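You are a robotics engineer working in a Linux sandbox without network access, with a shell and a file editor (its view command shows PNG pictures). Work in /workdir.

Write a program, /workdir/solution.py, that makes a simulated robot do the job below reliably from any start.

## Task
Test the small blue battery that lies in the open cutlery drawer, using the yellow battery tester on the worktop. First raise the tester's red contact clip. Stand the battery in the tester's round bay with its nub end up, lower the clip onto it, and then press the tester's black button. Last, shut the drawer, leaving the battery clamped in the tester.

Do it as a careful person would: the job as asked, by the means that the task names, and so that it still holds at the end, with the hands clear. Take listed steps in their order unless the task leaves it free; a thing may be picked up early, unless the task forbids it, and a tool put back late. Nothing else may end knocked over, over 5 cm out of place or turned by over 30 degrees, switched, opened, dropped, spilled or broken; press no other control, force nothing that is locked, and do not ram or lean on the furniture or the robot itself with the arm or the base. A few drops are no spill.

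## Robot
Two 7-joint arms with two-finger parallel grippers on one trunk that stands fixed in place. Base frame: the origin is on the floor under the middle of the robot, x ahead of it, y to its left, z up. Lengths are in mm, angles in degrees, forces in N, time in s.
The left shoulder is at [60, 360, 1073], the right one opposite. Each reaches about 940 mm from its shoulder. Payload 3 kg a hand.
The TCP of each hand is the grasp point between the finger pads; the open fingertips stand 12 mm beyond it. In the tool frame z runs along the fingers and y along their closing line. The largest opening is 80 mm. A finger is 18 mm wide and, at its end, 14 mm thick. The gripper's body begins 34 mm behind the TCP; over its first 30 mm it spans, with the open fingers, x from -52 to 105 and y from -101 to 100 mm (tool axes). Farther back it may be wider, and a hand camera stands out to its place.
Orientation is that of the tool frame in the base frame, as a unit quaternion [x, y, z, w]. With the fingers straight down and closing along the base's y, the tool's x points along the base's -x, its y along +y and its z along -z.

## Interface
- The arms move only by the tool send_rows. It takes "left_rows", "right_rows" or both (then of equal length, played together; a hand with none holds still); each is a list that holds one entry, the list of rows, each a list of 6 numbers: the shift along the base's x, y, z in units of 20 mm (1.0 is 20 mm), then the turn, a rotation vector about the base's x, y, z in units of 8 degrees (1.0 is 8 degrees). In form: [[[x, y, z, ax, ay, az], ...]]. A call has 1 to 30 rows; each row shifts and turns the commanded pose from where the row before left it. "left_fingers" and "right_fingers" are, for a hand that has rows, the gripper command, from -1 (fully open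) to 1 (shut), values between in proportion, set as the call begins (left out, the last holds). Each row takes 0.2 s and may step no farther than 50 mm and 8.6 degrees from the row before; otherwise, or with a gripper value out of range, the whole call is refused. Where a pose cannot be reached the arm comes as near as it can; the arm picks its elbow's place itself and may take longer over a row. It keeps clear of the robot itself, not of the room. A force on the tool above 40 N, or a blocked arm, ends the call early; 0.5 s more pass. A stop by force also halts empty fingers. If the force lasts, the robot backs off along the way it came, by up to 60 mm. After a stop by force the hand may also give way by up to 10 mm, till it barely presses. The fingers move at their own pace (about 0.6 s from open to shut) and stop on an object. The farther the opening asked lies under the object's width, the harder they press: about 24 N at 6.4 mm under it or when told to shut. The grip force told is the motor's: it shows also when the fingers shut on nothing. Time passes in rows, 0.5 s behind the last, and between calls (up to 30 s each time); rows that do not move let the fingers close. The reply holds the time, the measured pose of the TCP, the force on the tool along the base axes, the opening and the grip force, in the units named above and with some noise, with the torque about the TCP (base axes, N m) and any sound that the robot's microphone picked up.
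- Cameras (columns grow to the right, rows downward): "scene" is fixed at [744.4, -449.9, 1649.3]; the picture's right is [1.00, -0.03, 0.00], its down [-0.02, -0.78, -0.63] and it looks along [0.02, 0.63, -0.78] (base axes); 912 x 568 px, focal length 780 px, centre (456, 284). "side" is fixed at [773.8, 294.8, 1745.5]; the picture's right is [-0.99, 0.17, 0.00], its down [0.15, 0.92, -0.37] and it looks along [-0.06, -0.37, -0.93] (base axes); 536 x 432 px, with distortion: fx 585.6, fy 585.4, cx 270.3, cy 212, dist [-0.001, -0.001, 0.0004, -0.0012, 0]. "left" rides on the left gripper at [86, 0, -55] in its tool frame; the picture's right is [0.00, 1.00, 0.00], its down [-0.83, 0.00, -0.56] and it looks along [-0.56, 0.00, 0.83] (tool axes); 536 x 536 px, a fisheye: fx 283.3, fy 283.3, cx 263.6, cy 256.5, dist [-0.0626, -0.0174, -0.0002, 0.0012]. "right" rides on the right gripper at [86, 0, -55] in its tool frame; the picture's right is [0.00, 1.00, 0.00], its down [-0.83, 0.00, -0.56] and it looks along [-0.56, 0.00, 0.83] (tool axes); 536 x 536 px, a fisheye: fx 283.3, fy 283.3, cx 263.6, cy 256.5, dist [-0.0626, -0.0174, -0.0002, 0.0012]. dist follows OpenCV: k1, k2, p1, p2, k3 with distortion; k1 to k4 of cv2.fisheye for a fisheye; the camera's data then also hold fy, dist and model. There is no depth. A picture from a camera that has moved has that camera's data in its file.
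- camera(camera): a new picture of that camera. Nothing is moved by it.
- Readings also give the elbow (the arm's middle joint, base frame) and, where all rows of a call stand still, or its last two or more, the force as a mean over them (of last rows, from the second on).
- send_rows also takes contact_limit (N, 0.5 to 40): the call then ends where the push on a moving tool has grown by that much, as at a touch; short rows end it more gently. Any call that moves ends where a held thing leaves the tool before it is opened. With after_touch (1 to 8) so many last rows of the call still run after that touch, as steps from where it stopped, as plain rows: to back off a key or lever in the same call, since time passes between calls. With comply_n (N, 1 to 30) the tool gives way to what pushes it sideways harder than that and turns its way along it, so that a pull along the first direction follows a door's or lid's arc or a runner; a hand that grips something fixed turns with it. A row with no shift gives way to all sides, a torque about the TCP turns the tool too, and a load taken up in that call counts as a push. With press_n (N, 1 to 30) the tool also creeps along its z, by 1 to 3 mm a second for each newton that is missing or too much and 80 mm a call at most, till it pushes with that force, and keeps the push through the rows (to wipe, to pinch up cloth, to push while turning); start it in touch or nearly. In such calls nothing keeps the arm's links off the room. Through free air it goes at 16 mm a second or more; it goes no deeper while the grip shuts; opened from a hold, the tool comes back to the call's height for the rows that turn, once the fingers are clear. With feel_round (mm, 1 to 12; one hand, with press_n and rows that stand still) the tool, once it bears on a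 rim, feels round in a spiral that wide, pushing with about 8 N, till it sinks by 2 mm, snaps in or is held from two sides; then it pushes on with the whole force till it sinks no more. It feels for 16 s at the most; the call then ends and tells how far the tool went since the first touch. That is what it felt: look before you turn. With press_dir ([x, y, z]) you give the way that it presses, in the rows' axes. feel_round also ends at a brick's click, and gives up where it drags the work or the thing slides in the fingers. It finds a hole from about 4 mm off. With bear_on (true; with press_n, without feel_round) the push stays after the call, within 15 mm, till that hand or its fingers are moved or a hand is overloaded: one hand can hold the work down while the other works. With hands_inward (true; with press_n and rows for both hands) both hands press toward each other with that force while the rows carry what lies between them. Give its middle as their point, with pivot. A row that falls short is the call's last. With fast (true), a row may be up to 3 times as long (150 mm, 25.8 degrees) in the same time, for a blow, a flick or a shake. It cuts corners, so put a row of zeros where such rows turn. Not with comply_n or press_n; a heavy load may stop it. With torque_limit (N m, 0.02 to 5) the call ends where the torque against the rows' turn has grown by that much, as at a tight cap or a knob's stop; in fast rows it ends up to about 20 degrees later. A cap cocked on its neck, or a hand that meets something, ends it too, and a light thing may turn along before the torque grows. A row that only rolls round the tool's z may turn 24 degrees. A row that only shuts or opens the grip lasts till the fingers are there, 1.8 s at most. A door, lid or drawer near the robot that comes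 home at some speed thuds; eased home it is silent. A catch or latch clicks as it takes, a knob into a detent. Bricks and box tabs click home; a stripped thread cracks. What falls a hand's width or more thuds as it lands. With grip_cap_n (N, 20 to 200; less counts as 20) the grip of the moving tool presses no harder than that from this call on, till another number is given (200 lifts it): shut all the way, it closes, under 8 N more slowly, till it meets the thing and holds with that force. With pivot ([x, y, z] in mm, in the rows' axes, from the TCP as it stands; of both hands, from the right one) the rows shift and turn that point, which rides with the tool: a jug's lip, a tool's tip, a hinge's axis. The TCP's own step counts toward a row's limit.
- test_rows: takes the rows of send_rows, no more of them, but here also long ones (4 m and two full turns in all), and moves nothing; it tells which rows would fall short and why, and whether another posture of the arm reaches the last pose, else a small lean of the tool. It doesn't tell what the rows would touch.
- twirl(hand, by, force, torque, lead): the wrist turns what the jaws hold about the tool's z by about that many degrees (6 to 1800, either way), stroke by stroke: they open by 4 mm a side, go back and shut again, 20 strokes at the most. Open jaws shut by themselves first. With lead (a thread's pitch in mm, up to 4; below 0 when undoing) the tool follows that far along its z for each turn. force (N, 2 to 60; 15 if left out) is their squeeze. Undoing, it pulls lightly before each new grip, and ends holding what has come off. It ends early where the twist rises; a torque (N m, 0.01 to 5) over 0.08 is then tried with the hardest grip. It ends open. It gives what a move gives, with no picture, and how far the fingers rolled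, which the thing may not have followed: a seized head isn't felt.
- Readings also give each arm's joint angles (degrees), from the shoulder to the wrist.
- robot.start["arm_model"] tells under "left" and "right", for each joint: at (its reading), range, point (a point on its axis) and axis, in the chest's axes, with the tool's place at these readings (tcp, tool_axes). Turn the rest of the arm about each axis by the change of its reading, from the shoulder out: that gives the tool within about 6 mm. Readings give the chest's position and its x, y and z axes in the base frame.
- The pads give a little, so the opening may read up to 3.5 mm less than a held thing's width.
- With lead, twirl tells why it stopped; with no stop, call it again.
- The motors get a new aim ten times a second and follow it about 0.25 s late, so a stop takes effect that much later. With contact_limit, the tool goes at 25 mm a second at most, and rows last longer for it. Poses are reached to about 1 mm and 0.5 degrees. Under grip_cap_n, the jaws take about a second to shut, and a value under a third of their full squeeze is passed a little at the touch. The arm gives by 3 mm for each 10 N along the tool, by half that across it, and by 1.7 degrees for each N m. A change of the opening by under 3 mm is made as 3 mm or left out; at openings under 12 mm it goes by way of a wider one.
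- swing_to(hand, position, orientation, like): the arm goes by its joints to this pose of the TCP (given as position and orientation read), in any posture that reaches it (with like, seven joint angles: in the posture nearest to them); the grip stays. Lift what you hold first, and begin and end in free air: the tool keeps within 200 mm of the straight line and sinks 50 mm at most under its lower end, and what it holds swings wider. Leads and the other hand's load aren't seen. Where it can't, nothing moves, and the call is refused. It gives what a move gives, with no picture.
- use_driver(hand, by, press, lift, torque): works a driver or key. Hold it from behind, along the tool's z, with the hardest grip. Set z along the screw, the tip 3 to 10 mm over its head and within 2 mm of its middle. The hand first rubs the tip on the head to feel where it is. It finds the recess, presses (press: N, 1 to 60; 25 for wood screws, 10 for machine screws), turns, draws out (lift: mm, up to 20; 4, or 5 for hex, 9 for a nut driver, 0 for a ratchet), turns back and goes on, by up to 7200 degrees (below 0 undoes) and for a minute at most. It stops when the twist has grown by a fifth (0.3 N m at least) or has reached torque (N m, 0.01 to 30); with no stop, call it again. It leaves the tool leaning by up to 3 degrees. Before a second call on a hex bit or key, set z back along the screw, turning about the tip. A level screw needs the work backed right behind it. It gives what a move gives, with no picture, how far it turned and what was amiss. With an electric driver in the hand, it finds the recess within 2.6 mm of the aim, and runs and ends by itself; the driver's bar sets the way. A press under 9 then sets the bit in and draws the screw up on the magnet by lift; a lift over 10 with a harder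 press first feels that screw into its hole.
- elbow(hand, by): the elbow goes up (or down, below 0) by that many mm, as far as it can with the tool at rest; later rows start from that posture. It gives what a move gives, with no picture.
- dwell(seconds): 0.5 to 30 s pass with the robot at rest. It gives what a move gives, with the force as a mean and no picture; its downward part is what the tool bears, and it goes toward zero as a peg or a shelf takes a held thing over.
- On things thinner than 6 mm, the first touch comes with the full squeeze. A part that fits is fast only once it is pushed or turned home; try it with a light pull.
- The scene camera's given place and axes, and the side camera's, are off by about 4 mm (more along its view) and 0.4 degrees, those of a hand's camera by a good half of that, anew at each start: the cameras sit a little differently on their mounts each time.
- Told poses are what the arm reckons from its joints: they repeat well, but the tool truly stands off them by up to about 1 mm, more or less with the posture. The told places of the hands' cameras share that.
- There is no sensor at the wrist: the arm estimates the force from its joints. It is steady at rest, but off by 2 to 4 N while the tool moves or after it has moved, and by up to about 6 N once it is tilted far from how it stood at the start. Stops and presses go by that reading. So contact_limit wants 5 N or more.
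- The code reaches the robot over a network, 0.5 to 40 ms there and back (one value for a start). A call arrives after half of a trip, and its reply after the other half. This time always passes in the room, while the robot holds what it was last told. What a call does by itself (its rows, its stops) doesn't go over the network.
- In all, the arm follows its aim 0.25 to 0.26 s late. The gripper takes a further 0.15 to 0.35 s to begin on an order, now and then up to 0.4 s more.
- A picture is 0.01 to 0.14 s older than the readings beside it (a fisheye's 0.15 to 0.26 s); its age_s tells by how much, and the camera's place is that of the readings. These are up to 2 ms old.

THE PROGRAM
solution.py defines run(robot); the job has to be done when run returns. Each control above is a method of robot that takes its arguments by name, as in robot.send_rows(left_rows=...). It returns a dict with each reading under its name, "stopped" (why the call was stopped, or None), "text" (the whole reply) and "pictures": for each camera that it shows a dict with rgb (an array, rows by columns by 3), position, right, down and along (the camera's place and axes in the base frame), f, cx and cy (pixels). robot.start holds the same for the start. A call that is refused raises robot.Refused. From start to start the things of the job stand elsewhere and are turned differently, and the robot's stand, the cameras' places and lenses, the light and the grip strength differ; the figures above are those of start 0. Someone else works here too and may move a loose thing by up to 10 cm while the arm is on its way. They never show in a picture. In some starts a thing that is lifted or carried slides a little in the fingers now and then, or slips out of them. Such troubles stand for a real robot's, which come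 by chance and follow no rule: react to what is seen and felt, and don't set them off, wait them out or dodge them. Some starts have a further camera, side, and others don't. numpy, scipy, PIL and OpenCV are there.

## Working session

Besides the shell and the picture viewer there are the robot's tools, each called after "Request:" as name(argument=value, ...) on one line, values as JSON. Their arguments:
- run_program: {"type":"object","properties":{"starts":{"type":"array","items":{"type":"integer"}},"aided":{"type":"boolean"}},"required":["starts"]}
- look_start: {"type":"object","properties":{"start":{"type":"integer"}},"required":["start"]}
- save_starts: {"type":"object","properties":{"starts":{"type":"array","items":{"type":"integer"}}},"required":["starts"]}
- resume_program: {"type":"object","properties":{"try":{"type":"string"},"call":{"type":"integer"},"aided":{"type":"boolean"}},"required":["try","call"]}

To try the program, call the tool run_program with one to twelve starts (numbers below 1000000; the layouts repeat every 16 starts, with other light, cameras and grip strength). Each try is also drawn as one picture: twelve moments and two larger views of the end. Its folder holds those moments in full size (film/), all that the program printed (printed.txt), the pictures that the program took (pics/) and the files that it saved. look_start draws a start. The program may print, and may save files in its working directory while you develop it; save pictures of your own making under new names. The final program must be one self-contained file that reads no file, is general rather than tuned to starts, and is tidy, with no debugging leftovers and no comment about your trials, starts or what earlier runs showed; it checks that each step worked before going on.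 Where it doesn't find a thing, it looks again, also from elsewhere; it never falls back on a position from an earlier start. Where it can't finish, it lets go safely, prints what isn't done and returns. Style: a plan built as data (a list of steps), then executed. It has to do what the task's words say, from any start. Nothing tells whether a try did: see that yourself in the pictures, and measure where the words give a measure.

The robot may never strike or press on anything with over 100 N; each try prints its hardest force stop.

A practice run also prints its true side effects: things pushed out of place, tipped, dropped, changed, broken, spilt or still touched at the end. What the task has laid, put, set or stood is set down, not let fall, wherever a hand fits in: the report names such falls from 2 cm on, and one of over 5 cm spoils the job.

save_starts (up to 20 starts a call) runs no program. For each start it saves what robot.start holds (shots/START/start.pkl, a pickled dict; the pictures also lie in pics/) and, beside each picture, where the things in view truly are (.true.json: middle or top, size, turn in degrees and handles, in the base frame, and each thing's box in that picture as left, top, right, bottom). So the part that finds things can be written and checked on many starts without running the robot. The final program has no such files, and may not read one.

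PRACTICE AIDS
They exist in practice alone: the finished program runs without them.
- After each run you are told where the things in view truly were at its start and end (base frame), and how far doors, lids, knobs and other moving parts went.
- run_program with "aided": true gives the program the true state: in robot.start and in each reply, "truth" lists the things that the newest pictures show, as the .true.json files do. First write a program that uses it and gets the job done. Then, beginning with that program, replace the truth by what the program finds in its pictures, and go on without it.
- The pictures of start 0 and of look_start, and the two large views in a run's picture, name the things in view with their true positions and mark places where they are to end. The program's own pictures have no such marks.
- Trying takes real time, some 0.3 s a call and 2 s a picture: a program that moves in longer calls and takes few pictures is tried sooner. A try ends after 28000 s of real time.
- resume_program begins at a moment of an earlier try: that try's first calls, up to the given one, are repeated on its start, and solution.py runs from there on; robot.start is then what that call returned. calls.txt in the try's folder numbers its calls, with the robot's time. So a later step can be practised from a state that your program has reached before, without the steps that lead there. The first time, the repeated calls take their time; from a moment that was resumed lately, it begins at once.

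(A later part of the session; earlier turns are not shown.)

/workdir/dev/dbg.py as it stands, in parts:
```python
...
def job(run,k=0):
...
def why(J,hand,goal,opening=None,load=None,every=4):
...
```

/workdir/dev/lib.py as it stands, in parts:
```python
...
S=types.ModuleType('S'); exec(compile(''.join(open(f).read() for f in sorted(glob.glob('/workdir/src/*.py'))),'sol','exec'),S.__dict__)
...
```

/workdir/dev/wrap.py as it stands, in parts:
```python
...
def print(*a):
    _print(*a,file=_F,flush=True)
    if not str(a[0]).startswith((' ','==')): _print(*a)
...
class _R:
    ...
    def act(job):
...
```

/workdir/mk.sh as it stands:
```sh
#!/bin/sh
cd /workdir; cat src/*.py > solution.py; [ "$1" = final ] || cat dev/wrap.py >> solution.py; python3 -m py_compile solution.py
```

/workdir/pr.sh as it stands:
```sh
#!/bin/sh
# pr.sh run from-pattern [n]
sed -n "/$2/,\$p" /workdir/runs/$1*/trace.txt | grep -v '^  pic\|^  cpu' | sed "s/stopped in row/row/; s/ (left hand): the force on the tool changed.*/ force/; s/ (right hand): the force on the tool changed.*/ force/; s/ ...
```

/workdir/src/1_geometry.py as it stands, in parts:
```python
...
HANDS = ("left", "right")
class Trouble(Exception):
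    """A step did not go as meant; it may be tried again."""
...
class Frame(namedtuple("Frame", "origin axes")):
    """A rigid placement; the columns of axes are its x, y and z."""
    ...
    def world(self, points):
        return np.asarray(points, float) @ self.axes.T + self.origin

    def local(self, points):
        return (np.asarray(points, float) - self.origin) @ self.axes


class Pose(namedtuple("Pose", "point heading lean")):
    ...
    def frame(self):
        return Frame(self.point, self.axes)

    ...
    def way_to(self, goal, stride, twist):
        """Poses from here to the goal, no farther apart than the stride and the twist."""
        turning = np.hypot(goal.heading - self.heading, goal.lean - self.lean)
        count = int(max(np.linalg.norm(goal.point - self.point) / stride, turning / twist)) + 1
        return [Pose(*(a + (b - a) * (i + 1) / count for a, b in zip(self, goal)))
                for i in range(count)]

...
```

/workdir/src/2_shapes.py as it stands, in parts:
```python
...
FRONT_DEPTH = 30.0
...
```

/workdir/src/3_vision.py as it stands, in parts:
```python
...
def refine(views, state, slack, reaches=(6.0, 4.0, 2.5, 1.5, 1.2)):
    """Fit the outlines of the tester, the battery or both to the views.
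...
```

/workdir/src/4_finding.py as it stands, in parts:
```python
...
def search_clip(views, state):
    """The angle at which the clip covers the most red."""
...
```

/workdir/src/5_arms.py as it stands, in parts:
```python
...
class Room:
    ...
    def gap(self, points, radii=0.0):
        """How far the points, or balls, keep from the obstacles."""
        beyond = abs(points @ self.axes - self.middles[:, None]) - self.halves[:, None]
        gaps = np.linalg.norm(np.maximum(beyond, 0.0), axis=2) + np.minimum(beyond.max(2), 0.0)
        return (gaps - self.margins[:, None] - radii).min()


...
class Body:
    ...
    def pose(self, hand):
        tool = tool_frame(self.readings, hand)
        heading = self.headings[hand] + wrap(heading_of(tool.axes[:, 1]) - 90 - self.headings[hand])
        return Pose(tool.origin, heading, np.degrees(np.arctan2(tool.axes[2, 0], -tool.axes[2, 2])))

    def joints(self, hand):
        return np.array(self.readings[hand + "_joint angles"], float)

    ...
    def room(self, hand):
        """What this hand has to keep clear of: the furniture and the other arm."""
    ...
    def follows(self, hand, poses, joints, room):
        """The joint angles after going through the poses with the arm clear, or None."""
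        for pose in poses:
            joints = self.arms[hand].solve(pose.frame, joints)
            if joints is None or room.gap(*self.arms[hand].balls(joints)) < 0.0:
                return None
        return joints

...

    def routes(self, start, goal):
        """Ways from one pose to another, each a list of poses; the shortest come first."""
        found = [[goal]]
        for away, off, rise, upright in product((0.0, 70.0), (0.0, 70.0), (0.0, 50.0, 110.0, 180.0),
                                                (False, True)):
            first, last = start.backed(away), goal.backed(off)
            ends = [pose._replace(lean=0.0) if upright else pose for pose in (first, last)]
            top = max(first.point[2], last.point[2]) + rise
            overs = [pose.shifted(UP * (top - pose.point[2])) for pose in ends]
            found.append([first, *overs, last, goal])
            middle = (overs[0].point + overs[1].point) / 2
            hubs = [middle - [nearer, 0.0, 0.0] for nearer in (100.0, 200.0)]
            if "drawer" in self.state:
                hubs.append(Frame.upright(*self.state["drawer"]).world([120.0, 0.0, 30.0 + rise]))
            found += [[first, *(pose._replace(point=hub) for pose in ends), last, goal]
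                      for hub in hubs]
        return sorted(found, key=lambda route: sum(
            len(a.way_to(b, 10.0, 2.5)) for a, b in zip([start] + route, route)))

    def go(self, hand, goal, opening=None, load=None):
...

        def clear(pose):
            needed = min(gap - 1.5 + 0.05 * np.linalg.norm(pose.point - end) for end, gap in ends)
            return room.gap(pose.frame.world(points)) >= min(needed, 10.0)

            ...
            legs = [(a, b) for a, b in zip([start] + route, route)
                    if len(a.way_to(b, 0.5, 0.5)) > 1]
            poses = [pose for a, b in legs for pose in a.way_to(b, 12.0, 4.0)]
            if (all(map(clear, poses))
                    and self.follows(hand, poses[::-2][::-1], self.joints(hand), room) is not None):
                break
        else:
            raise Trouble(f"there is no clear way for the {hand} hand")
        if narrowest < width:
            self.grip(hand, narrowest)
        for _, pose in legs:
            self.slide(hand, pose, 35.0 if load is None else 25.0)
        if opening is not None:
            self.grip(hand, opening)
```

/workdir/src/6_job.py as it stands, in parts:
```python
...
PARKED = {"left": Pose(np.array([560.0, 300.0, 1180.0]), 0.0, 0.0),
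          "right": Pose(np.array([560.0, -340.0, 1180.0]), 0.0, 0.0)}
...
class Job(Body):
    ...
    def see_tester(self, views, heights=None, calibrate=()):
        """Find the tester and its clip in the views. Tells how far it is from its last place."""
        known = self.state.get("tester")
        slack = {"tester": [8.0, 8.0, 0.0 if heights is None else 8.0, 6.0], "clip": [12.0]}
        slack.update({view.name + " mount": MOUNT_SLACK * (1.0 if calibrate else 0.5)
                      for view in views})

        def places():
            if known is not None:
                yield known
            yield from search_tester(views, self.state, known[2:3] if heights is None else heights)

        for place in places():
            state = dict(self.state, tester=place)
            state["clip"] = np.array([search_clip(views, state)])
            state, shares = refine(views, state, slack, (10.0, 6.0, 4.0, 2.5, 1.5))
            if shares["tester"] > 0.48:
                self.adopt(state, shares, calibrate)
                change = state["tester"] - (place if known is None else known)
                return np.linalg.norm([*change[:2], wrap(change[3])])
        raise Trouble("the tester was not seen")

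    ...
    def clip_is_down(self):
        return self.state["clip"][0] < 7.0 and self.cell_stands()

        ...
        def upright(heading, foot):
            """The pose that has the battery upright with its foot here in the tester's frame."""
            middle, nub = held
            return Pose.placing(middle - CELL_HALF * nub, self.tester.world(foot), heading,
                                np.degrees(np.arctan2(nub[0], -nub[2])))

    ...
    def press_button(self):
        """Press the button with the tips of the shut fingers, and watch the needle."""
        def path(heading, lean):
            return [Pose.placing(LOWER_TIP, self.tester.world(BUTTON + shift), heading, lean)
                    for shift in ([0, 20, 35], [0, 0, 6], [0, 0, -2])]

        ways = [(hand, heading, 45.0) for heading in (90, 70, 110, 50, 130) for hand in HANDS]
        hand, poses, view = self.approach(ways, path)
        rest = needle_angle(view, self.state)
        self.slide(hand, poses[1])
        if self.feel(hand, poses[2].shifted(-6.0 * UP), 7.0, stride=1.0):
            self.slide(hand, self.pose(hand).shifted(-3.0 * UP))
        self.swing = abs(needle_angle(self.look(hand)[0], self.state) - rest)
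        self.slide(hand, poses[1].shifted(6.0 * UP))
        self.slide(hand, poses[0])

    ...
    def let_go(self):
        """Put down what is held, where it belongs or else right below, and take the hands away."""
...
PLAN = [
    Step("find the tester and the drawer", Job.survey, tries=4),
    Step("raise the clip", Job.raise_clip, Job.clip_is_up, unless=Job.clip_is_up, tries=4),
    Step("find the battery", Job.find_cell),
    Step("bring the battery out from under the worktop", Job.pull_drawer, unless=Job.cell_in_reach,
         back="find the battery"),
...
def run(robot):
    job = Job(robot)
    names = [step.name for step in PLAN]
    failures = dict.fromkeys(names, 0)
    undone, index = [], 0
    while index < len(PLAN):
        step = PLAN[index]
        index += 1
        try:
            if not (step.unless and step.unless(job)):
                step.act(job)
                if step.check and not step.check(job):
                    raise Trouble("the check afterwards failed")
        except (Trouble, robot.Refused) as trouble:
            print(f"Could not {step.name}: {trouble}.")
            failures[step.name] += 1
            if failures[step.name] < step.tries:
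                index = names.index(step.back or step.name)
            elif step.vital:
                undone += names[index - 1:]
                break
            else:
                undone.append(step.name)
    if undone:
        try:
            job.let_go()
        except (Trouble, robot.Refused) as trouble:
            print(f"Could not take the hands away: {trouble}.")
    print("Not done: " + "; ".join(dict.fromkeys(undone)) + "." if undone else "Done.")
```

```bash
cd /workdir && ./pr.sh 012_start14 '== 3' 90 | cut -c1-170; cd dev; cat > g3.py <<'E'
from dbg import *
J,f,L=job('012_start14',1)
print(f['tb'][-700:])
why(J,'left',S.PARKED['left'],every=16)
E
python3 g3.py
```

```text
== 3 bring the battery out from under the worktop (call 43)
 c44 t65.6 l n6 {f1.0} p[407.6 -15.1 989.9] h0 l-3 F[-2.1, -0.8, 0.1] w0.0 J[56 -1 -9 133 -3 46 50] 
 c45 t66.9 l n4 p[434.1 54.8 891.6] h-0 l0 F[-0.9, -1.7, 1.4] w0.0 J[51 7 -11 141 3 33 37] 
 c46 t68.5 l n5 p[434.5 55.5 846.6] h0 l0 F[-2.3, -1.6, 1.2] w0.0 J[54 14 -14 141 7 27 34] 
 c47 t75.0 l n30 {cl 13.0} p[344.8 54.9 846.7] h-0 l-0 F[3.6, -2.1, -1.5] w0.0 J[59 5 -12 153 3 22 45] 
 c48 t76.3 l n9 {cl 13.0} p[342. 55.2 847. ] h0 l0 F[0.3, -0.9, 0.4] w0.0 J[59 5 -11 153 3 22 45] STOP row 4 force
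 c49 t77.2 l n2 p[356.8 55. 846.9] h0 l-0 F[-1.9, -2.0, 0.2] w0.0 J[58 6 -12 152 3 22 44] 
 c50 t79.2 l n7 p[356.5 56. 917. ] h0 l-0 F[-1.9, -2.0, -1.6] w0.0 J[57 -6 -12 151 -2 34 47] 
 c51 t80.3 l n3 p[369.9 124.2 989.3] h0 l-3 F[-1.1, -1.6, -1.6] w0.0 J[51 -23 -13 155 -10 45 45] 
 c52 t82.9 l n6 {f-1.0} p[369.6 124.2 989.4] h0 l-3 F[0.2, -0.1, -1.6] w79.8 J[51 -23 -13 155 -10 45 45] 
 c55 t86.1 l n4 p[368.9 -13.8 989.7] h-0 l-3 F[-3.1, -1.0, 0.7] w79.8 J[56 -5 -5 138 -4 45 53] 
 fit 12 [14, 15] cell [596.6 49.3 786.6] nub -128 rise 6 [err [-4.4 1.3 1.6]] {'cell': 1.0, 'band': 0.73}
 fit 13 [14, 15] cell [599.1 48.6 784.1] nub -122 rise 0 [err [-1.9 0.6 -0.9]] {'cell': 0.99, 'band': 0.82}
== 5 take the battery by its nub end (call 57)
 c58 t90.7 l n6 {f0.35} p[369. -15.1 988.7] h-0 l-3 F[-3.0, -1.0, 1.4] w25.8 J[56 -5 -5 138 -4 45 53] 
 c59 t95.0 l n19 p[574. 9.5 826. ] h-122 l45 F[-2.5, 0.4, -1.1] w25.8 J[57 41 -14 101 -41 58 -48] 
 fit 14 [16] cell [600.1 48.1 784.1] nub -122 rise 0 [err [-0.9 0.1 -0.9]] {'cell': 0.96, 'band': 0.62}
 c62 t98.4 l n9 {cl 7.0} p[593. 35.5 798.8] h-122 l45 F[-0.1, -3.5, 2.0] w25.8 J[55 44 -15 101 -43 54 -48] 
 c63 t101.0 l n14 {cl 6.0} p[592.8 36. 792.4] h-122 l45 F[-1.7, -1.2, 0.9] w25.8 J[54 45 -15 101 -43 54 -48] STOP row 10 force
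 c64 t101.7 l n1 p[592.5 35.6 793.5] h-122 l45 F[-2.1, -0.7, 0.4] w25.8 J[54 44 -15 101 -43 54 -48] 
 c65 t103.8 l n6 {f1.0} p[592.6 35.6 793.4] h-122 l45 F[-2.1, -0.7, 0.4] w12.8 J[54 44 -15 101 -43 54 -48] 
 c66 t104.9 l n3 p[582.3 20.7 814.8] h-122 l45 F[-0.6, -2.2, -1.6] w12.8 J[56 42 -14 101 -42 57 -48] 
== 6 stand the battery in the bay (call 66)
 c67 t106.3 l n3 p[556.6 -20.8 864.3] h-122 l45 F[-1.2, -1.2, -1.9] w12.8 J[58 38 -12 99 -40 64 -49] 
 c68 t108.2 l n7 p[555.6 -22.2 1015. ] h-122 l45 F[-2.0, -2.5, -1.4] w12.8 J[59 25 -11 98 -39 77 -58] 
 c69 t111.9 l n16 p[689.9 30.2 1015.4] h-59 l-45 F[-0.6, -1.2, -0.4] w12.8 J[22 21 6 109 64 23 -88] 
 fit 15 [17] tester [704.6 8.5 909.1 30.2] clip 18 [err [-0.4 0.5 -0.9 0.2] clip 100.1] {'tester': 0.65, 'clip': 0.29}
 fit 16 [17] tester [704.7 8.5 909.1 30.2] clip 99 [err [-0.3 0.5 -0.9 0.2] clip 100.1] cell [693.8 23.8 999.8] nub 111 rise 88 [err [-0.2 0.8 -0.2]] foot [-1.8 17.8 65.6
 c72 t116.6 r n6 {f1.0} p[560. -340.4 1180.1] h0 l0 F[-0.3, 0.4, 0.3] w0.0 J[1 -11 1 115 0 76 2] 
 c73 t119.2 r n10 p[606.3 -48.8 1030.3] h30 l-48 F[-0.6, 0.1, 0.1] w0.0 J[33 9 -6 136 -14 -13 12] 
 fit 17 [18] tester [704.7 8.5 909.1 30.2] clip 99 [err [-0.3 0.5 -0.9 0.2] clip 100.1] rm[0.3 -1. 0.2] {'tester': 0.73, 'clip': 0.64}
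 c76 t122.0 l n6 p[701. 14.8 1003.9] h-59 l-43 F[-2.5, 1.3, -0.5] w12.8 J[24 24 4 105 59 23 -82] 
 fit 18 [19, 20] tester [704.4 8.5 909.1 30. ] clip 100 [err [-0.6 0.5 -0.9 0. ] clip 100.1] cell [704.7 8.5 987.9] nub -31 rise 89 [err [-0.3 1.5 -0.1]] foot [0. 0.3 53.
 c80 t129.5 l n29 {cl 6.0} p[701.4 15. 980.7] h-59 l-43 F[-1.1, -1.1, -0.9] w12.8 J[23 27 6 105 62 21 -86] STOP row 28 force
 c81 t131.7 l n6 {f0.35} p[701.4 15. 980.7] h-59 l-43 F[-1.3, -1.1, -1.3] w25.6 J[23 27 6 105 62 21 -86] 
 c82 t133.2 l n5 p[678.2 54.1 1000.3] h-59 l-43 F[-1.2, 0.3, -0.7] w25.6 J[20 19 6 113 64 23 -89] 
 fit 19 [21, 22] tester [704.8 8.3 909.1 30.1] clip 100 [err [-0.2 0.3 -0.9 0.1] clip 100.1] cell [704.7 8.4 964. ] nub -53 rise 89 [err [-0.3 0.4 -1. ]] foot [-0.1 0.6 2
== 7 lower the clip (call 85)
Could not lower the clip: there is no clear way for the left hand.
== 7 lower the clip (call 85)
Could not lower the clip: there is no clear way for the left hand.
== 7 lower the clip (call 85)
Could not lower the clip: there is no clear way for the left hand.
== 8 press the button (call 85)
 c86 t143.4 r n10 p[560.4 -339.2 1180.3] h-0 l-0 F[-0.3, 0.1, -1.0] w0.0 J[6 -11 -4 115 -1 76 3] 
 c87 t145.9 l n6 {f1.0} p[678.3 54.1 1000.4] h-60 l-43 F[-2.1, -1.3, -0.1] w0.0 J[20 19 6 113 64 24 -90] 
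 c88 t146.8 l n2 p[678.6 54.7 1039.1] h-59 l-43 F[-2.6, -2.8, -1.1] w0.0 J[21 16 4 113 58 26 -82] 
 c89 t153.1 l n29 p[650.1 104.2 1039.2] h120 l45 F[0.3, -2.0, -2.2] w0.0 J[46 10 -26 121 72 32 85] 
 c90 t154.2 l n2 p[673.3 60.5 989.1] h120 l45 F[-1.6, 0.2, -0.6] w0.0 J[49 21 -26 113 81 32 80] 
 fit 20 [23] tester [703.9 7.9 909.1 30.4] clip 100 [err [-1.1 -0.1 -0.9 0.4] clip 100.1] {'tester': 0.74, 'clip': 0.89}
 needle -42.0 0.0 -0.0
 c93 t156.6 l n4 p[683.1 44. 961.2] h120 l45 F[-1.2, 0.0, -0.6] w0.0 J[48 26 -24 110 85 31 78] 
 c94 t159.6 l n15 {cl 7.0} p[682.7 43.5 953.7] h120 l45 F[-1.3, -1.9, 3.0] w0.0 J[47 27 -23 109 86 31 77] STOP row 12 force
 c95 t160.3 l n1 p[682.7 43.5 953.2] h120 l45 F[-2.2, -0.9, 7.7] w0.0 J[47 27 -23 109 86 31 77] 
 needle -39.0 0.0 2.0
 c98 t162.2 l n2 p[682.8 44.5 963.2] h120 l45 F[-1.1, -0.6, -1.3] w0.0 J[48 26 -24 110 84 31 79] 
 c99 t163.7 l n4 p[673.1 60.9 989.7] h120 l45 F[-1.3, 0.3, -1.5] w0.0 J[48 21 -25 113 81 31 80] 
Could not press the button: the check afterwards failed.
== 7 lower the clip (call 99)
 c100 t168.3 l n19 p[559.4 299.4 1179.9] h0 l0 F[-1.6, -1.7, -1.1] w0.0 J[44 -13 -34 114 -7 77 13] 
 c101 t171.9 r n11 p[731.6 -40.7 1065.4] h30 l-50 F[-0.7, 1.6, -1.0] w0.0 J[11 22 16 112 4 -3 -12] 
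 fit 21 [25] tester [701.7 7.7 909.1 30. ] clip 100 [err [-3.3 -0.3 -0.9 0. ] clip 100.1] {'tester': 0.54, 'clip': 0.77}
 c104 t174.6 r n5 p[729.9 -40.3 1018.9] h30 l-50 F[-0.4, 1.0, 0.0] w0.0 J[14 27 13 113 4 -9 -11] 
 c105 t179.5 r n22 {cl 10.0} p[703.1 6.5 1014.1] h30 l-50 F[-0.9, 0.1, 0.1] w0.0 J[29 26 2 113 6 -9 -7] 
 c106 t181.8 r n13 {cl 6.0} p[703.2 5.8 1010.4] h30 l-50 F[0.3, 0.8, 1.4] w0.0 J[28 27 3 113 6 -10 -7] STOP row 9 force
 c107 t182.9 r n3 p[703.2 6.3 1035.1] h30 l-50 F[0.0, 0.2, -0.8] w0.0 J[29 24 2 113 6 -7 -6] 
 c108 t184.5 r n4 p[601.9 -49.5 1030.1] h30 l-48 F[-0.3, 1.3, -0.6] w0.0 J[27 8 4 137 6 -14 -6] 
 fit 22 [26] tester [703.5 8.5 909.1 29.3] clip 1 [err [-1.5 0.5 -0.9 -0.7] clip 2.2] {'tester': 0.72, 'clip': 0.78}
 fit 23 [26] tester [703.6 8.5 909.1 29.3] clip 1 [err [-1.4 0.5 -0.9 -0.7] clip 2.2] cell [703.4 8.8 964.7] nub -138 rise 86 [err [-1.6 0.8 -0.3]] foot [1.5 0.7 30.7] {'
== 8 press the button (call 110)
 c111 t188.6 r n10 p[559.7 -340. 1180.7] h-0 l0 F[0.6, 0.8, 0.2] w0.0 J[41 -14 -35 115 -8 77 9] 
 c112 t193.1 l n19 p[673.2 62.1 990.5] h120 l45 F[-4.0, -0.9, -0.1] w0.0 J[48 21 -25 113 81 32 80] 
 fit 24 [27] tester [704.2 8.5 909.1 30.2] clip 4 [err [-0.8 0.5 -0.9 0.2] clip 2.2] {'tester': 0.83, 'clip': 0.98}
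 needle -42.0 0.0 -0.0
 c115 t195.5 l n4 p[683.9 44.6 960.4] h120 l45 F[-1.7, -0.3, 0.2] w0.0 J[47 26 -23 109 85 31 78] 
 c116 t198.5 l n14 {cl 7.0} p[683.2 44.8 953.6] h120 l45 F[-0.9, -1.3, 1.8] w0.0 J[46 27 -22 109 86 31 77] STOP row 12 force
 c117 t199.2 l n1 p[683.2 44.8 953.2] h120 l45 F[-1.8, -1.4, 6.0] w0.0 J[46 27 -22 109 86 31 77] 
 needle -126.0 86.8 2.0
 c120 t201.1 l n2 p[682.8 44.3 963.1] h120 l45 F[-0.6, -0.7, -1.4] w0.0 J[47 26 -23 110 84 31 79] 
 c121 t202.5 l n4 p[674.1 62.3 990. ] h120 l45 F[-2.0, -0.7, 0.9] w0.0 J[46 21 -24 113 80 32 80] 
== 9 shut the drawer (call 121)
 c122 t207.0 l n19 p[559.5 299.7 1180.4] h-0 l-0 F[-1.4, -2.2, -0.4] w0.0 J[43 -13 -32 114 -7 76 12] 
 c123 t210.4 r n10 p[312.9 -141.5 1180.3] h-0 l0 F[0.9, -1.4, 1.0] w0.0 J[48 -41 -5 140 -3 81 45] 
 c124 t213.4 r n12 p[265.9 55. 848.4] h0 l-15 F[-0.8, -0.2, 1.2] w0.0 J[46 11 16 145 -45 23 103] 
 c125 t219.9 r n30 p[559.8 55.6 838.6] h-0 l-57 F[-2.6, 0.8, 1.6] w0.0 J[105 70 -68 121 -37 -10 114] 
 c126 t222.1 r n8 p[624.4 55. 835.9] h-0 l-66 F[-5.1, 2.9, 1.8] w0.0 J[101 84 -72 112 -29 -12 116] 
 c127 t225.5 r n17 {cl 12.0} p[665.4 54.4 835.3] h0 l-68 F[-3.9, 2.0, 2.3] w0.0 J[95 88 -71 107 -13 -12 102] STOP row 15 force
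 c128 t227.4 r n7 p[605.8 54.2 835.7] h-0 l-68 F[0.8, 1.4, 0.6] w0.0 J[105 87 -70 117 -11 -12 103] 
== 10 take the hands away (call 128)
 c129 t232.1 r n16 p[559.2 -338.2 1179.4] h0 l-0 F[-0.7, -0.1, -0.7] w0.0 J[86 -38 -64 113 -34 86 29] 
Traceback (most recent call last):
  File "solution.py", line 1529, in act
    try: st.act(job)
         ~~~~~~^^^^^
  File "solution.py", line 1129, in lower_clip
    hand, poses, _ = self.approach(ways, path)
                     ~~~~~~~~~~~~~^^^^^^^^^^^^
  File "solution.py", line 1041, in approach
    self.park(other(hand))
    ~~~~~~~~~^^^^^^^^^^^^^
  File "solution.py", line 946, in park
    self.go(hand, PARKED[hand])
    ~~~~~~~^^^^^^^^^^^^^^^^^^^^
  File "solution.py", line 856, in go
    raise Trouble(f"there is no clear way for the {hand} hand")
<run_path>.Trouble: there is no clear way for the left hand

start Pose(point=array([ 678.3,   54.1, 1000.3]), heading=np.float64(-59.48178959098422), lean=np.float64(-43.27020242707216)) goal Pose(point=array([ 560.,  300., 1180.]), heading=0.0, lean=0.0) [np.float64(9.81970341729631), np.float64(203.13702450476865)]
1 28 9.2 1 ok
5 55 -2.1 5 ok
5 61 9.8 1 ok
5 64 9.8 1 ok
5 68 9.8 1 ok
5 73 -26.3 5 ok
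5 82 9.8 0 ik 27 [ 678.   54. 1323.] -59 -11 [ 28.  28.  -7.  47.  11.  96. -35.]
5 80 -10.9 44 ball 39 [423.  55. 989.] -8 0 [ 25.  -6.  15. 139.   2.  47.  30.]
5 92 9.8 1 ok
```

```bash
cd /workdir && python3 - <<'E'
p='src/5_arms.py'; s=open(p).read()
old=s[s.index("        def clear(pose):"):s.index("        if narrowest < width:")]
new='''        def clear(pose, wanted):
            needed = min(gap - 1.5 + 0.05 * np.linalg.norm(pose.point - end) for end, gap in ends)
            return (room.gap(pose.frame.world(points)) >= min(needed, wanted)
                    and (load is None or wanted < 10.0 or self.over_furniture(pose.point)))

        least = min(3.0, ends[0][1] - 1.5, ends[1][1] - 1.5)
        for wanted, route in product((10.0, least), self.routes(start, goal)):
            legs = [(a, b) for a, b in zip([start] + route, route)
                    if len(a.way_to(b, 0.5, 0.5)) > 1]
            poses = [pose for a, b in legs for pose in a.way_to(b, 12.0, 4.0)]
            if (all(clear(pose, wanted) for pose in poses)
                    and self.follows(hand, poses[::-2][::-1], self.joints(hand), room) is not None):
                break
        else:
            raise Trouble(f"there is no clear way for the {hand} hand")
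'''
s=s.replace(old,new)
s=s.replace('''    def routes(self, start, goal):''','''    def over_furniture(self, point):
        """Whether a thing that slipped here would land in the drawer or on the worktop."""
        x, y, _ = Frame.upright(*self.state["drawer"]).local(point)
        return x > self.state["edge"] or (x > FRONT_DEPTH and abs(y) < 198.0)

    def routes(self, start, goal):''')
open(p,'w').write(s)

p='src/6_job.py'; s=open(p).read()
old=s[s.index("        for place in places():"):s.index("            if shares[\"tester\"] > 0.48:")]
new='''        def fit(place):
            state = dict(self.state, tester=place)
            if "clip" in state:
                fitted, shares = refine(views, state, slack, (10.0, 6.0, 4.0, 2.5, 1.5))
                if shares["clip"] > 0.45:
                    return fitted, shares
            state["clip"] = np.array([search_clip(views, state)])
            return refine(views, state, slack, (10.0, 6.0, 4.0, 2.5, 1.5))

        for place in places():
            state, shares = fit(place)
'''
s=s.replace(old,new)
s=s.replace('''        ways = [(hand, heading, 45.0) for heading in (90, 70, 110, 50, 130) for hand in HANDS]
''','''        if not self.clip_is_down():
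            raise Trouble("the clip is not down on the battery")
        ways = [(hand, heading, 45.0) for heading in (90, 70, 110, 50, 130) for hand in HANDS]
''')
old=s[s.index("    undone, index = [], 0"):]
new='''    undone, index = set(names), 0
    while index < len(PLAN):
        step = PLAN[index]
        index += 1
        try:
            if not (step.unless and step.unless(job)):
                step.act(job)
                if step.check and not step.check(job):
                    raise Trouble("the check afterwards failed")
            undone.discard(step.name)
        except (Trouble, robot.Refused) as trouble:
            print(f"Could not {step.name}: {trouble}.")
            undone.add(step.name)
            failures[step.name] += 1
            if failures[step.name] < step.tries:
                index = names.index(step.back or step.name)
            elif step.vital:
                break
    if undone:
        try:
            job.let_go()
        except (Trouble, robot.Refused) as trouble:
            print(f"Could not take the hands away: {trouble}.")
    print("Not done: " + "; ".join(sorted(undone, key=names.index)) + "." if undone else "Done.")
'''
s=s.replace(old,new)
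open(p,'w').write(s)
E
./mk.sh
```

```text
(no output)
```

Request:
run_program(starts=[17,18,20,21,22,23], aided=true)

```text
start 17: the program ran to its end; ended at 209 s after 115 calls; force stops 0; side effects: none; picture: runs/013_start17/film.png
truly, at the start (base frame, mm): battery tester contact clip middle [803.0, 2.0, 993.0], turned to -0.0 degrees (shut 0.0, open 110.0); alkaline cell middle [551.0, -45.0, 785.0], turned -106.0 degrees; battery tester bay top [805.0, -1.0, 940.0], turned -150.0 degrees; battery tester button middle [785.0, 33.0, 939.0], slid to -0.0 (shut 0.0, open 2.0); galley top drawer middle [678.0, -41.0, 792.0], slid to 300.0 (shut 0.0, open 377.0); microwave power dial middle [901.0, 367.0, 1094.0], turned to 180.0 degrees (shut 0.0, open 180.0); dessert spoon middle [633.0, -211.0, 783.0], turned -89.0 degrees; microwave timer dial middle [901.0, 367.0, 1002.0], turned to 0.0 degrees (shut 0.0, open 300.0); dessert spoon middle [617.0, -158.0, 783.0], turned -89.0 degrees
truly, at the end (base frame, mm): battery tester contact clip middle [804.0, 2.0, 994.0], turned to 2.2 degrees (shut 0.0, open 110.0); alkaline cell middle [806.0, -1.0, 965.0], turned -47.0 degrees; battery tester bay top [805.0, -1.0, 940.0], turned -150.0 degrees; battery tester button middle [786.0, 33.0, 939.0], slid to -0.0 (shut 0.0, open 2.0); galley top drawer middle [970.0, -41.0, 792.0], slid to 8.3 (shut 0.0, open 377.0); microwave power dial middle [901.0, 367.0, 1094.0], turned to 180.0 degrees (shut 0.0, open 180.0); microwave timer dial middle [901.0, 367.0, 1002.0], turned to 0.0 degrees (shut 0.0, open 300.0)
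truly, parts that move: battery tester contact clip turns from 0 (shut) to 110 (open) degrees: -0 at the start, -0 to 100.3 on the way, 2.2 at the end; battery tester button slides from 0 (shut) to 2 (open) mm: -0 at the start, -0 to 2 on the way, -0 at the end; galley top drawer slides from 0 (shut) to 377 (open) mm: 300 at the start, 8.3 to 300 on the way, 8.3 at the end; microwave power dial turns from 0 (shut) to 180 (open) degrees: 180 at the start, 180 to 180 on the way, 180 at the end; microwave timer dial turns from 0 (shut) to 300 (open) degrees: 0 at the start, 0 to 0 on the way, 0 at the end; battery tester needle turns from 0 (shut) to 96 (open) degrees: 0 at the start, 0 to 86.8 on the way, 0.4 at the end; galley second drawer slides from 0 (shut) to 377 (open) mm: 0 at the start, 0 to 0 on the way, 0 at the end
Could not shut the drawer: the check afterwards failed.
Could not shut the drawer: the check afterwards failed.
Could not shut the drawer: the check afterwards failed.
Not done: shut the drawer; take the hands away.

start 18: the program ran to its end; ended at 204 s after 121 calls; force stops 0; side effects: none; picture: runs/013_start18/film.png
truly, at the start (base frame, mm): battery tester contact clip middle [703.0, 47.0, 993.0], turned to -0.0 degrees (shut 0.0, open 110.0); alkaline cell middle [562.0, -97.0, 785.0], turned -105.0 degrees; battery tester bay top [705.0, 44.0, 940.0], turned -150.0 degrees; battery tester button middle [685.0, 78.0, 939.0], slid to -0.0 (shut 0.0, open 2.0); galley top drawer middle [578.0, -41.0, 792.0], slid to 300.0 (shut 0.0, open 377.0); microwave power dial middle [801.0, 367.0, 1094.0], turned to 180.0 degrees (shut 0.0, open 180.0); microwave timer dial middle [801.0, 367.0, 1002.0], turned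 to 0.0 degrees (shut 0.0, open 300.0); dessert spoon middle [533.0, -211.0, 783.0], turned -89.0 degrees; microwave door middle [783.0, 583.0, 1044.0], turned to 0.0 degrees (shut 0.0, open 100.0); dessert spoon middle [517.0, -157.0, 783.0], turned -89.0 degrees; battery tester needle middle [756.0, 84.0, 940.0], turned to 0.0 degrees (shut 0.0, open 96.0); battery tester middle [730.0, 76.0, 948.0], turned -150.0 degrees
truly, at the end (base frame, mm): battery tester contact clip middle [703.0, 47.0, 994.0], turned to 2.2 degrees (shut 0.0, open 110.0); alkaline cell middle [704.0, 44.0, 965.0], turned -68.0 degrees; battery tester bay top [705.0, 44.0, 940.0], turned -150.0 degrees; battery tester button middle [685.0, 78.0, 939.0], slid to -0.0 (shut 0.0, open 2.0); galley top drawer middle [878.0, -41.0, 792.0], slid to -0.0 (shut 0.0, open 377.0); microwave timer dial middle [801.0, 367.0, 1002.0], turned to 0.0 degrees (shut 0.0, open 300.0); battery tester needle middle [756.0, 84.0, 940.0], turned to 0.3 degrees (shut 0.0, open 96.0); battery tester middle [730.0, 76.0, 948.0], turned -150.0 degrees; microwave door middle [783.0, 583.0, 1044.0], turned to 0.0 degrees (shut 0.0, open 100.0)
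truly, parts that move: battery tester contact clip turns from 0 (shut) to 110 (open) degrees: -0 at the start, -0 to 100 on the way, 2.2 at the end; battery tester button slides from 0 (shut) to 2 (open) mm: -0 at the start, -0 to 2 on the way, -0 at the end; galley top drawer slides from 0 (shut) to 377 (open) mm: 300 at the start, -0 to 300 on the way, -0 at the end; microwave power dial turns from 0 (shut) to 180 (open) degrees: 180 at the start, 180 to 180 on the way, 180 at the end; microwave timer dial turns from 0 (shut) to 300 (open) degrees: 0 at the start, 0 to 0 on the way, 0 at the end; microwave door turns from 0 (shut) to 100 (open) degrees: 0 at the start, 0 to 0 on the way, 0 at the end; battery tester needle turns from 0 (shut) to 96 (open) degrees: 0 at the start, 0 to 86.8 on the way, 0.3 at the end; galley second drawer slides from 0 (shut) to 377 (open) mm: 0 at the start, 0 to 0 on the way, 0 at the end
Could not lower the clip: the check afterwards failed.
Done.

start 20: the program ran to its end; ended at 204 s after 112 calls; force stops 0; side effects: none; picture: runs/013_start20/film.png
truly, at the start (base frame, mm): battery tester contact clip middle [803.0, 43.0, 993.0], turned to -0.0 degrees (shut 0.0, open 110.0); alkaline cell middle [557.0, -97.0, 785.0], turned -106.0 degrees; battery tester bay top [805.0, 40.0, 940.0], turned -150.0 degrees; battery tester button middle [785.0, 74.0, 939.0], slid to -0.0 (shut 0.0, open 2.0); galley top drawer middle [678.0, -41.0, 792.0], slid to 300.0 (shut 0.0, open 377.0); fork middle [622.0, 132.0, 780.0], turned -92.0 degrees; fork middle [625.0, 92.0, 780.0], turned -91.0 degrees; fork middle [617.0, 51.0, 780.0], turned -91.0 degrees; battery tester middle [830.0, 72.0, 948.0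], turned -150.0 degrees; dessert spoon middle [633.0, -211.0, 783.0], turned -89.0 degrees; dessert spoon middle [617.0, -158.0, 783.0], turned -89.0 degrees; microwave power dial middle [901.0, 367.0, 1094.0], turned to 180.0 degrees (shut 0.0, open 180.0); battery tester needle middle [856.0, 80.0, 940.0], turned to 0.0 degrees (shut 0.0, open 96.0)
truly, at the end (base frame, mm): battery tester contact clip middle [803.0, 43.0, 994.0], turned to 2.2 degrees (shut 0.0, open 110.0); alkaline cell middle [805.0, 40.0, 965.0], turned -57.0 degrees; battery tester bay top [805.0, 40.0, 940.0], turned -150.0 degrees; battery tester button middle [785.0, 74.0, 939.0], slid to -0.0 (shut 0.0, open 2.0); galley top drawer middle [978.0, -41.0, 792.0], slid to -0.0 (shut 0.0, open 377.0); microwave power dial middle [901.0, 367.0, 1094.0], turned to 180.0 degrees (shut 0.0, open 180.0); microwave timer dial middle [901.0, 367.0, 1002.0], turned to 0.0 degrees (shut 0.0, open 300.0); battery tester middle [830.0, 72.0, 948.0], turned -150.0 degrees; battery tester needle middle [856.0, 80.0, 940.0], turned to 0.3 degrees (shut 0.0, open 96.0)
truly, parts that move: battery tester contact clip turns from 0 (shut) to 110 (open) degrees: -0 at the start, -0 to 101.1 on the way, 2.2 at the end; battery tester button slides from 0 (shut) to 2 (open) mm: -0 at the start, -0 to 2 on the way, -0 at the end; galley top drawer slides from 0 (shut) to 377 (open) mm: 300 at the start, -0 to 300 on the way, -0 at the end; microwave power dial turns from 0 (shut) to 180 (open) degrees: 180 at the start, 180 to 180 on the way, 180 at the end; battery tester needle turns from 0 (shut) to 96 (open) degrees: 0 at the start, 0 to 86.8 on the way, 0.3 at the end; microwave timer dial turns from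 0 (shut) to 300 (open) degrees: 0 at the start, 0 to 0 on the way, 0 at the end; galley second drawer slides from 0 (shut) to 377 (open) mm: 0 at the start, 0 to 0 on the way, 0 at the end; microwave door turns from 0 (shut) to 100 (open) degrees: 0 at the start, 0 to 0 on the way, 0 at the end
Done.

start 21: the program ran to its end; ended at 396 s after 225 calls; force stops 0; side effects: none; picture: runs/013_start21/film.png
truly, at the start (base frame, mm): battery tester contact clip middle [842.0, 1.0, 993.0], turned to -0.0 degrees (shut 0.0, open 110.0); alkaline cell middle [637.0, 22.0, 785.0], turned -9.0 degrees; battery tester bay top [844.0, -2.0, 940.0], turned -150.0 degrees; battery tester button middle [824.0, 32.0, 939.0], slid to -0.0 (shut 0.0, open 2.0); galley top drawer middle [678.0, 9.0, 792.0], slid to 300.0 (shut 0.0, open 377.0); microwave power dial middle [901.0, 417.0, 1094.0], turned to 180.0 degrees (shut 0.0, open 180.0); microwave timer dial middle [901.0, 417.0, 1002.0], turned to 0.0 degrees (shut 0.0, open 300.0); fork middle [622.0, 182.0, 780.0], turned -92.0 degrees; dessert spoon middle [633.0, -161.0, 783.0], turned -89.0 degrees; fork middle [625.0, 142.0, 780.0], turned -91.0 degrees; dessert spoon middle [617.0, -108.0, 783.0], turned -89.0 degrees
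truly, at the end (base frame, mm): battery tester contact clip middle [842.0, 1.0, 994.0], turned to 2.0 degrees (shut 0.0, open 110.0); alkaline cell middle [844.0, -2.0, 965.0], turned -114.0 degrees; battery tester bay top [844.0, -2.0, 940.0], turned -150.0 degrees; battery tester button middle [824.0, 32.0, 939.0], slid to -0.0 (shut 0.0, open 2.0); galley top drawer middle [978.0, 9.0, 792.0], slid to -0.0 (shut 0.0, open 377.0); microwave power dial middle [901.0, 417.0, 1094.0], turned to 180.0 degrees (shut 0.0, open 180.0); microwave timer dial middle [901.0, 417.0, 1002.0], turned to 0.0 degrees (shut 0.0, open 300.0); mini oven door middle [289.0, -662.0, 1071.0], turned to -0.0 degrees (shut 0.0, open 88.0)
truly, parts that move: battery tester contact clip turns from 0 (shut) to 110 (open) degrees: -0 at the start, -0 to 100.7 on the way, 2 at the end; battery tester button slides from 0 (shut) to 2 (open) mm: -0 at the start, -0 to 2 on the way, -0 at the end; galley top drawer slides from 0 (shut) to 377 (open) mm: 300 at the start, -0 to 377.2 on the way, -0 at the end; microwave power dial turns from 0 (shut) to 180 (open) degrees: 180 at the start, 180 to 180 on the way, 180 at the end; microwave timer dial turns from 0 (shut) to 300 (open) degrees: 0 at the start, 0 to 0 on the way, 0 at the end; mini oven door turns from 0 (shut) to 88 (open) degrees: -0 at the start, -0 to -0 on the way, -0 at the end; battery tester needle turns from 0 (shut) to 96 (open) degrees: 0 at the start, 0 to 86.8 on the way, 0.3 at the end; galley second drawer slides from 0 (shut) to 377 (open) mm: 0 at the start, 0 to 0 on the way, 0 at the end
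Could not stand the battery in the bay: the left hand was stopped: stopped in row 1 (left hand): the held thing left the tool; the commanded pose is now the measured one.
Could not take the battery by its nub end: there is no room to take the battery.
Could not take the battery by its nub end: the left hand was stopped: stopped in row 3 (left hand): the held thing left the tool; the commanded pose is now the measured one.
Could not stand the battery in the bay: the left hand was stopped: stopped in row 1 (left hand): the held thing left the tool; the commanded pose is now the measured one.
Could not lower the clip: the battery was not seen where it should be.
Could not take the hands away: the right hand was stopped: stopped in row 12 (right hand): the arm was blocked (forearm on something outside); the commanded pose is now the measured one.
Done.

start 22: the program ran to its end; ended at 187 s after 106 calls; force stops 0; side effects: none; picture: runs/013_start22/film.png
truly, at the start (base frame, mm): battery tester contact clip middle [803.0, -17.0, 993.0], turned to -0.0 degrees (shut 0.0, open 110.0); alkaline cell middle [683.0, 7.0, 785.0], turned -45.0 degrees; battery tester bay top [805.0, -20.0, 940.0], turned -150.0 degrees; battery tester button middle [785.0, 14.0, 939.0], slid to -0.0 (shut 0.0, open 2.0); galley top drawer middle [678.0, -41.0, 792.0], slid to 300.0 (shut 0.0, open 377.0); microwave power dial middle [901.0, 367.0, 1094.0], turned to 180.0 degrees (shut 0.0, open 180.0); battery tester middle [830.0, 12.0, 948.0], turned -150.0 degrees; fork middle [622.0, 132.0, 780.0], turned -92.0 degrees; battery tester needle middle [856.0, 20.0, 940.0], turned to 0.0 degrees (shut 0.0, open 96.0); fork middle [625.0, 92.0, 780.0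], turned -91.0 degrees; microwave timer dial middle [901.0, 367.0, 1002.0], turned to 0.0 degrees (shut 0.0, open 300.0)
truly, at the end (base frame, mm): battery tester contact clip middle [803.0, -17.0, 994.0], turned to 2.2 degrees (shut 0.0, open 110.0); alkaline cell middle [804.0, -21.0, 965.0], turned -77.0 degrees; battery tester bay top [804.0, -20.0, 940.0], turned -150.0 degrees; battery tester button middle [785.0, 13.0, 939.0], slid to -0.0 (shut 0.0, open 2.0); galley top drawer middle [978.0, -41.0, 792.0], slid to -0.0 (shut 0.0, open 377.0); microwave power dial middle [901.0, 367.0, 1094.0], turned to 180.0 degrees (shut 0.0, open 180.0); microwave timer dial middle [901.0, 367.0, 1002.0], turned to 0.0 degrees (shut 0.0, open 300.0)
truly, parts that move: battery tester contact clip turns from 0 (shut) to 110 (open) degrees: -0 at the start, -0 to 101.9 on the way, 2.2 at the end; battery tester button slides from 0 (shut) to 2 (open) mm: -0 at the start, -0 to 2 on the way, -0 at the end; galley top drawer slides from 0 (shut) to 377 (open) mm: 300 at the start, -0 to 300 on the way, -0 at the end; microwave power dial turns from 0 (shut) to 180 (open) degrees: 180 at the start, 180 to 180 on the way, 180 at the end; battery tester needle turns from 0 (shut) to 96 (open) degrees: 0 at the start, 0 to 86.8 on the way, 0.3 at the end; microwave timer dial turns from 0 (shut) to 300 (open) degrees: 0 at the start, 0 to 0 on the way, 0 at the end; galley second drawer slides from 0 (shut) to 377 (open) mm: 0 at the start, 0 to 0 on the way, 0 at the end; corner cupboard door turns from 0 (shut) to 85 (open) degrees: 0 at the start, 0 to 0 on the way, 0 at the end
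Done.

start 23: the program ran to its end; ended at 214 s after 123 calls; force stops 0; side effects: none; picture: runs/013_start23/film.png
truly, at the start (base frame, mm): battery tester contact clip middle [803.0, 120.0, 993.0], turned to -0.0 degrees (shut 0.0, open 110.0); alkaline cell middle [687.0, -68.0, 785.0], turned -151.0 degrees; battery tester bay top [805.0, 117.0, 940.0], turned -150.0 degrees; battery tester button middle [785.0, 151.0, 939.0], slid to -0.0 (shut 0.0, open 2.0); galley top drawer middle [678.0, -41.0, 792.0], slid to 300.0 (shut 0.0, open 377.0); dessert spoon middle [617.0, -158.0, 783.0], turned -89.0 degrees; battery tester middle [830.0, 149.0, 948.0], turned -150.0 degrees; dessert spoon middle [633.0, -211.0, 783.0], turned -89.0 degrees; microwave power dial middle [901.0, 367.0, 1094.0], turned to 180.0 degrees (shut 0.0, open 180.0); fork middle [622.0, 132.0, 780.0], turned -92.0 degrees; battery tester needle middle [856.0, 157.0, 940.0], turned to 0.0 degrees (shut 0.0, open 96.0)
truly, at the end (base frame, mm): battery tester contact clip middle [803.0, 120.0, 994.0], turned to 2.2 degrees (shut 0.0, open 110.0); alkaline cell middle [804.0, 117.0, 965.0], turned -68.0 degrees; battery tester bay top [805.0, 117.0, 940.0], turned -150.0 degrees; battery tester button middle [785.0, 151.0, 939.0], slid to -0.0 (shut 0.0, open 2.0); galley top drawer middle [978.0, -41.0, 792.0], slid to -0.0 (shut 0.0, open 377.0); microwave power dial middle [901.0, 367.0, 1094.0], turned to 180.0 degrees (shut 0.0, open 180.0); microwave timer dial middle [901.0, 367.0, 1002.0], turned to 0.0 degrees (shut 0.0, open 300.0); battery tester middle [830.0, 149.0, 948.0], turned -150.0 degrees; battery tester needle middle [856.0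, 157.0, 940.0], turned to 0.3 degrees (shut 0.0, open 96.0)
truly, parts that move: battery tester contact clip turns from 0 (shut) to 110 (open) degrees: -0 at the start, -0 to 100.5 on the way, 2.2 at the end; battery tester button slides from 0 (shut) to 2 (open) mm: -0 at the start, -0 to 2 on the way, -0 at the end; galley top drawer slides from 0 (shut) to 377 (open) mm: 300 at the start, -0 to 300 on the way, -0 at the end; microwave power dial turns from 0 (shut) to 180 (open) degrees: 180 at the start, 180 to 180 on the way, 180 at the end; battery tester needle turns from 0 (shut) to 96 (open) degrees: 0 at the start, 0 to 86.8 on the way, 0.3 at the end; microwave timer dial turns from 0 (shut) to 300 (open) degrees: 0 at the start, 0 to 0 on the way, 0 at the end; microwave door turns from 0 (shut) to 100 (open) degrees: 0 at the start, 0 to 0 on the way, 0 at the end; galley second drawer slides from 0 (shut) to 377 (open) mm: 0 at the start, 0 to 0 on the way, 0 at the end
Could not take the battery by its nub end: the fingers did not get hold of the battery.
Could not take the battery by its nub end: the fingers did not get hold of the battery.
Done.
```

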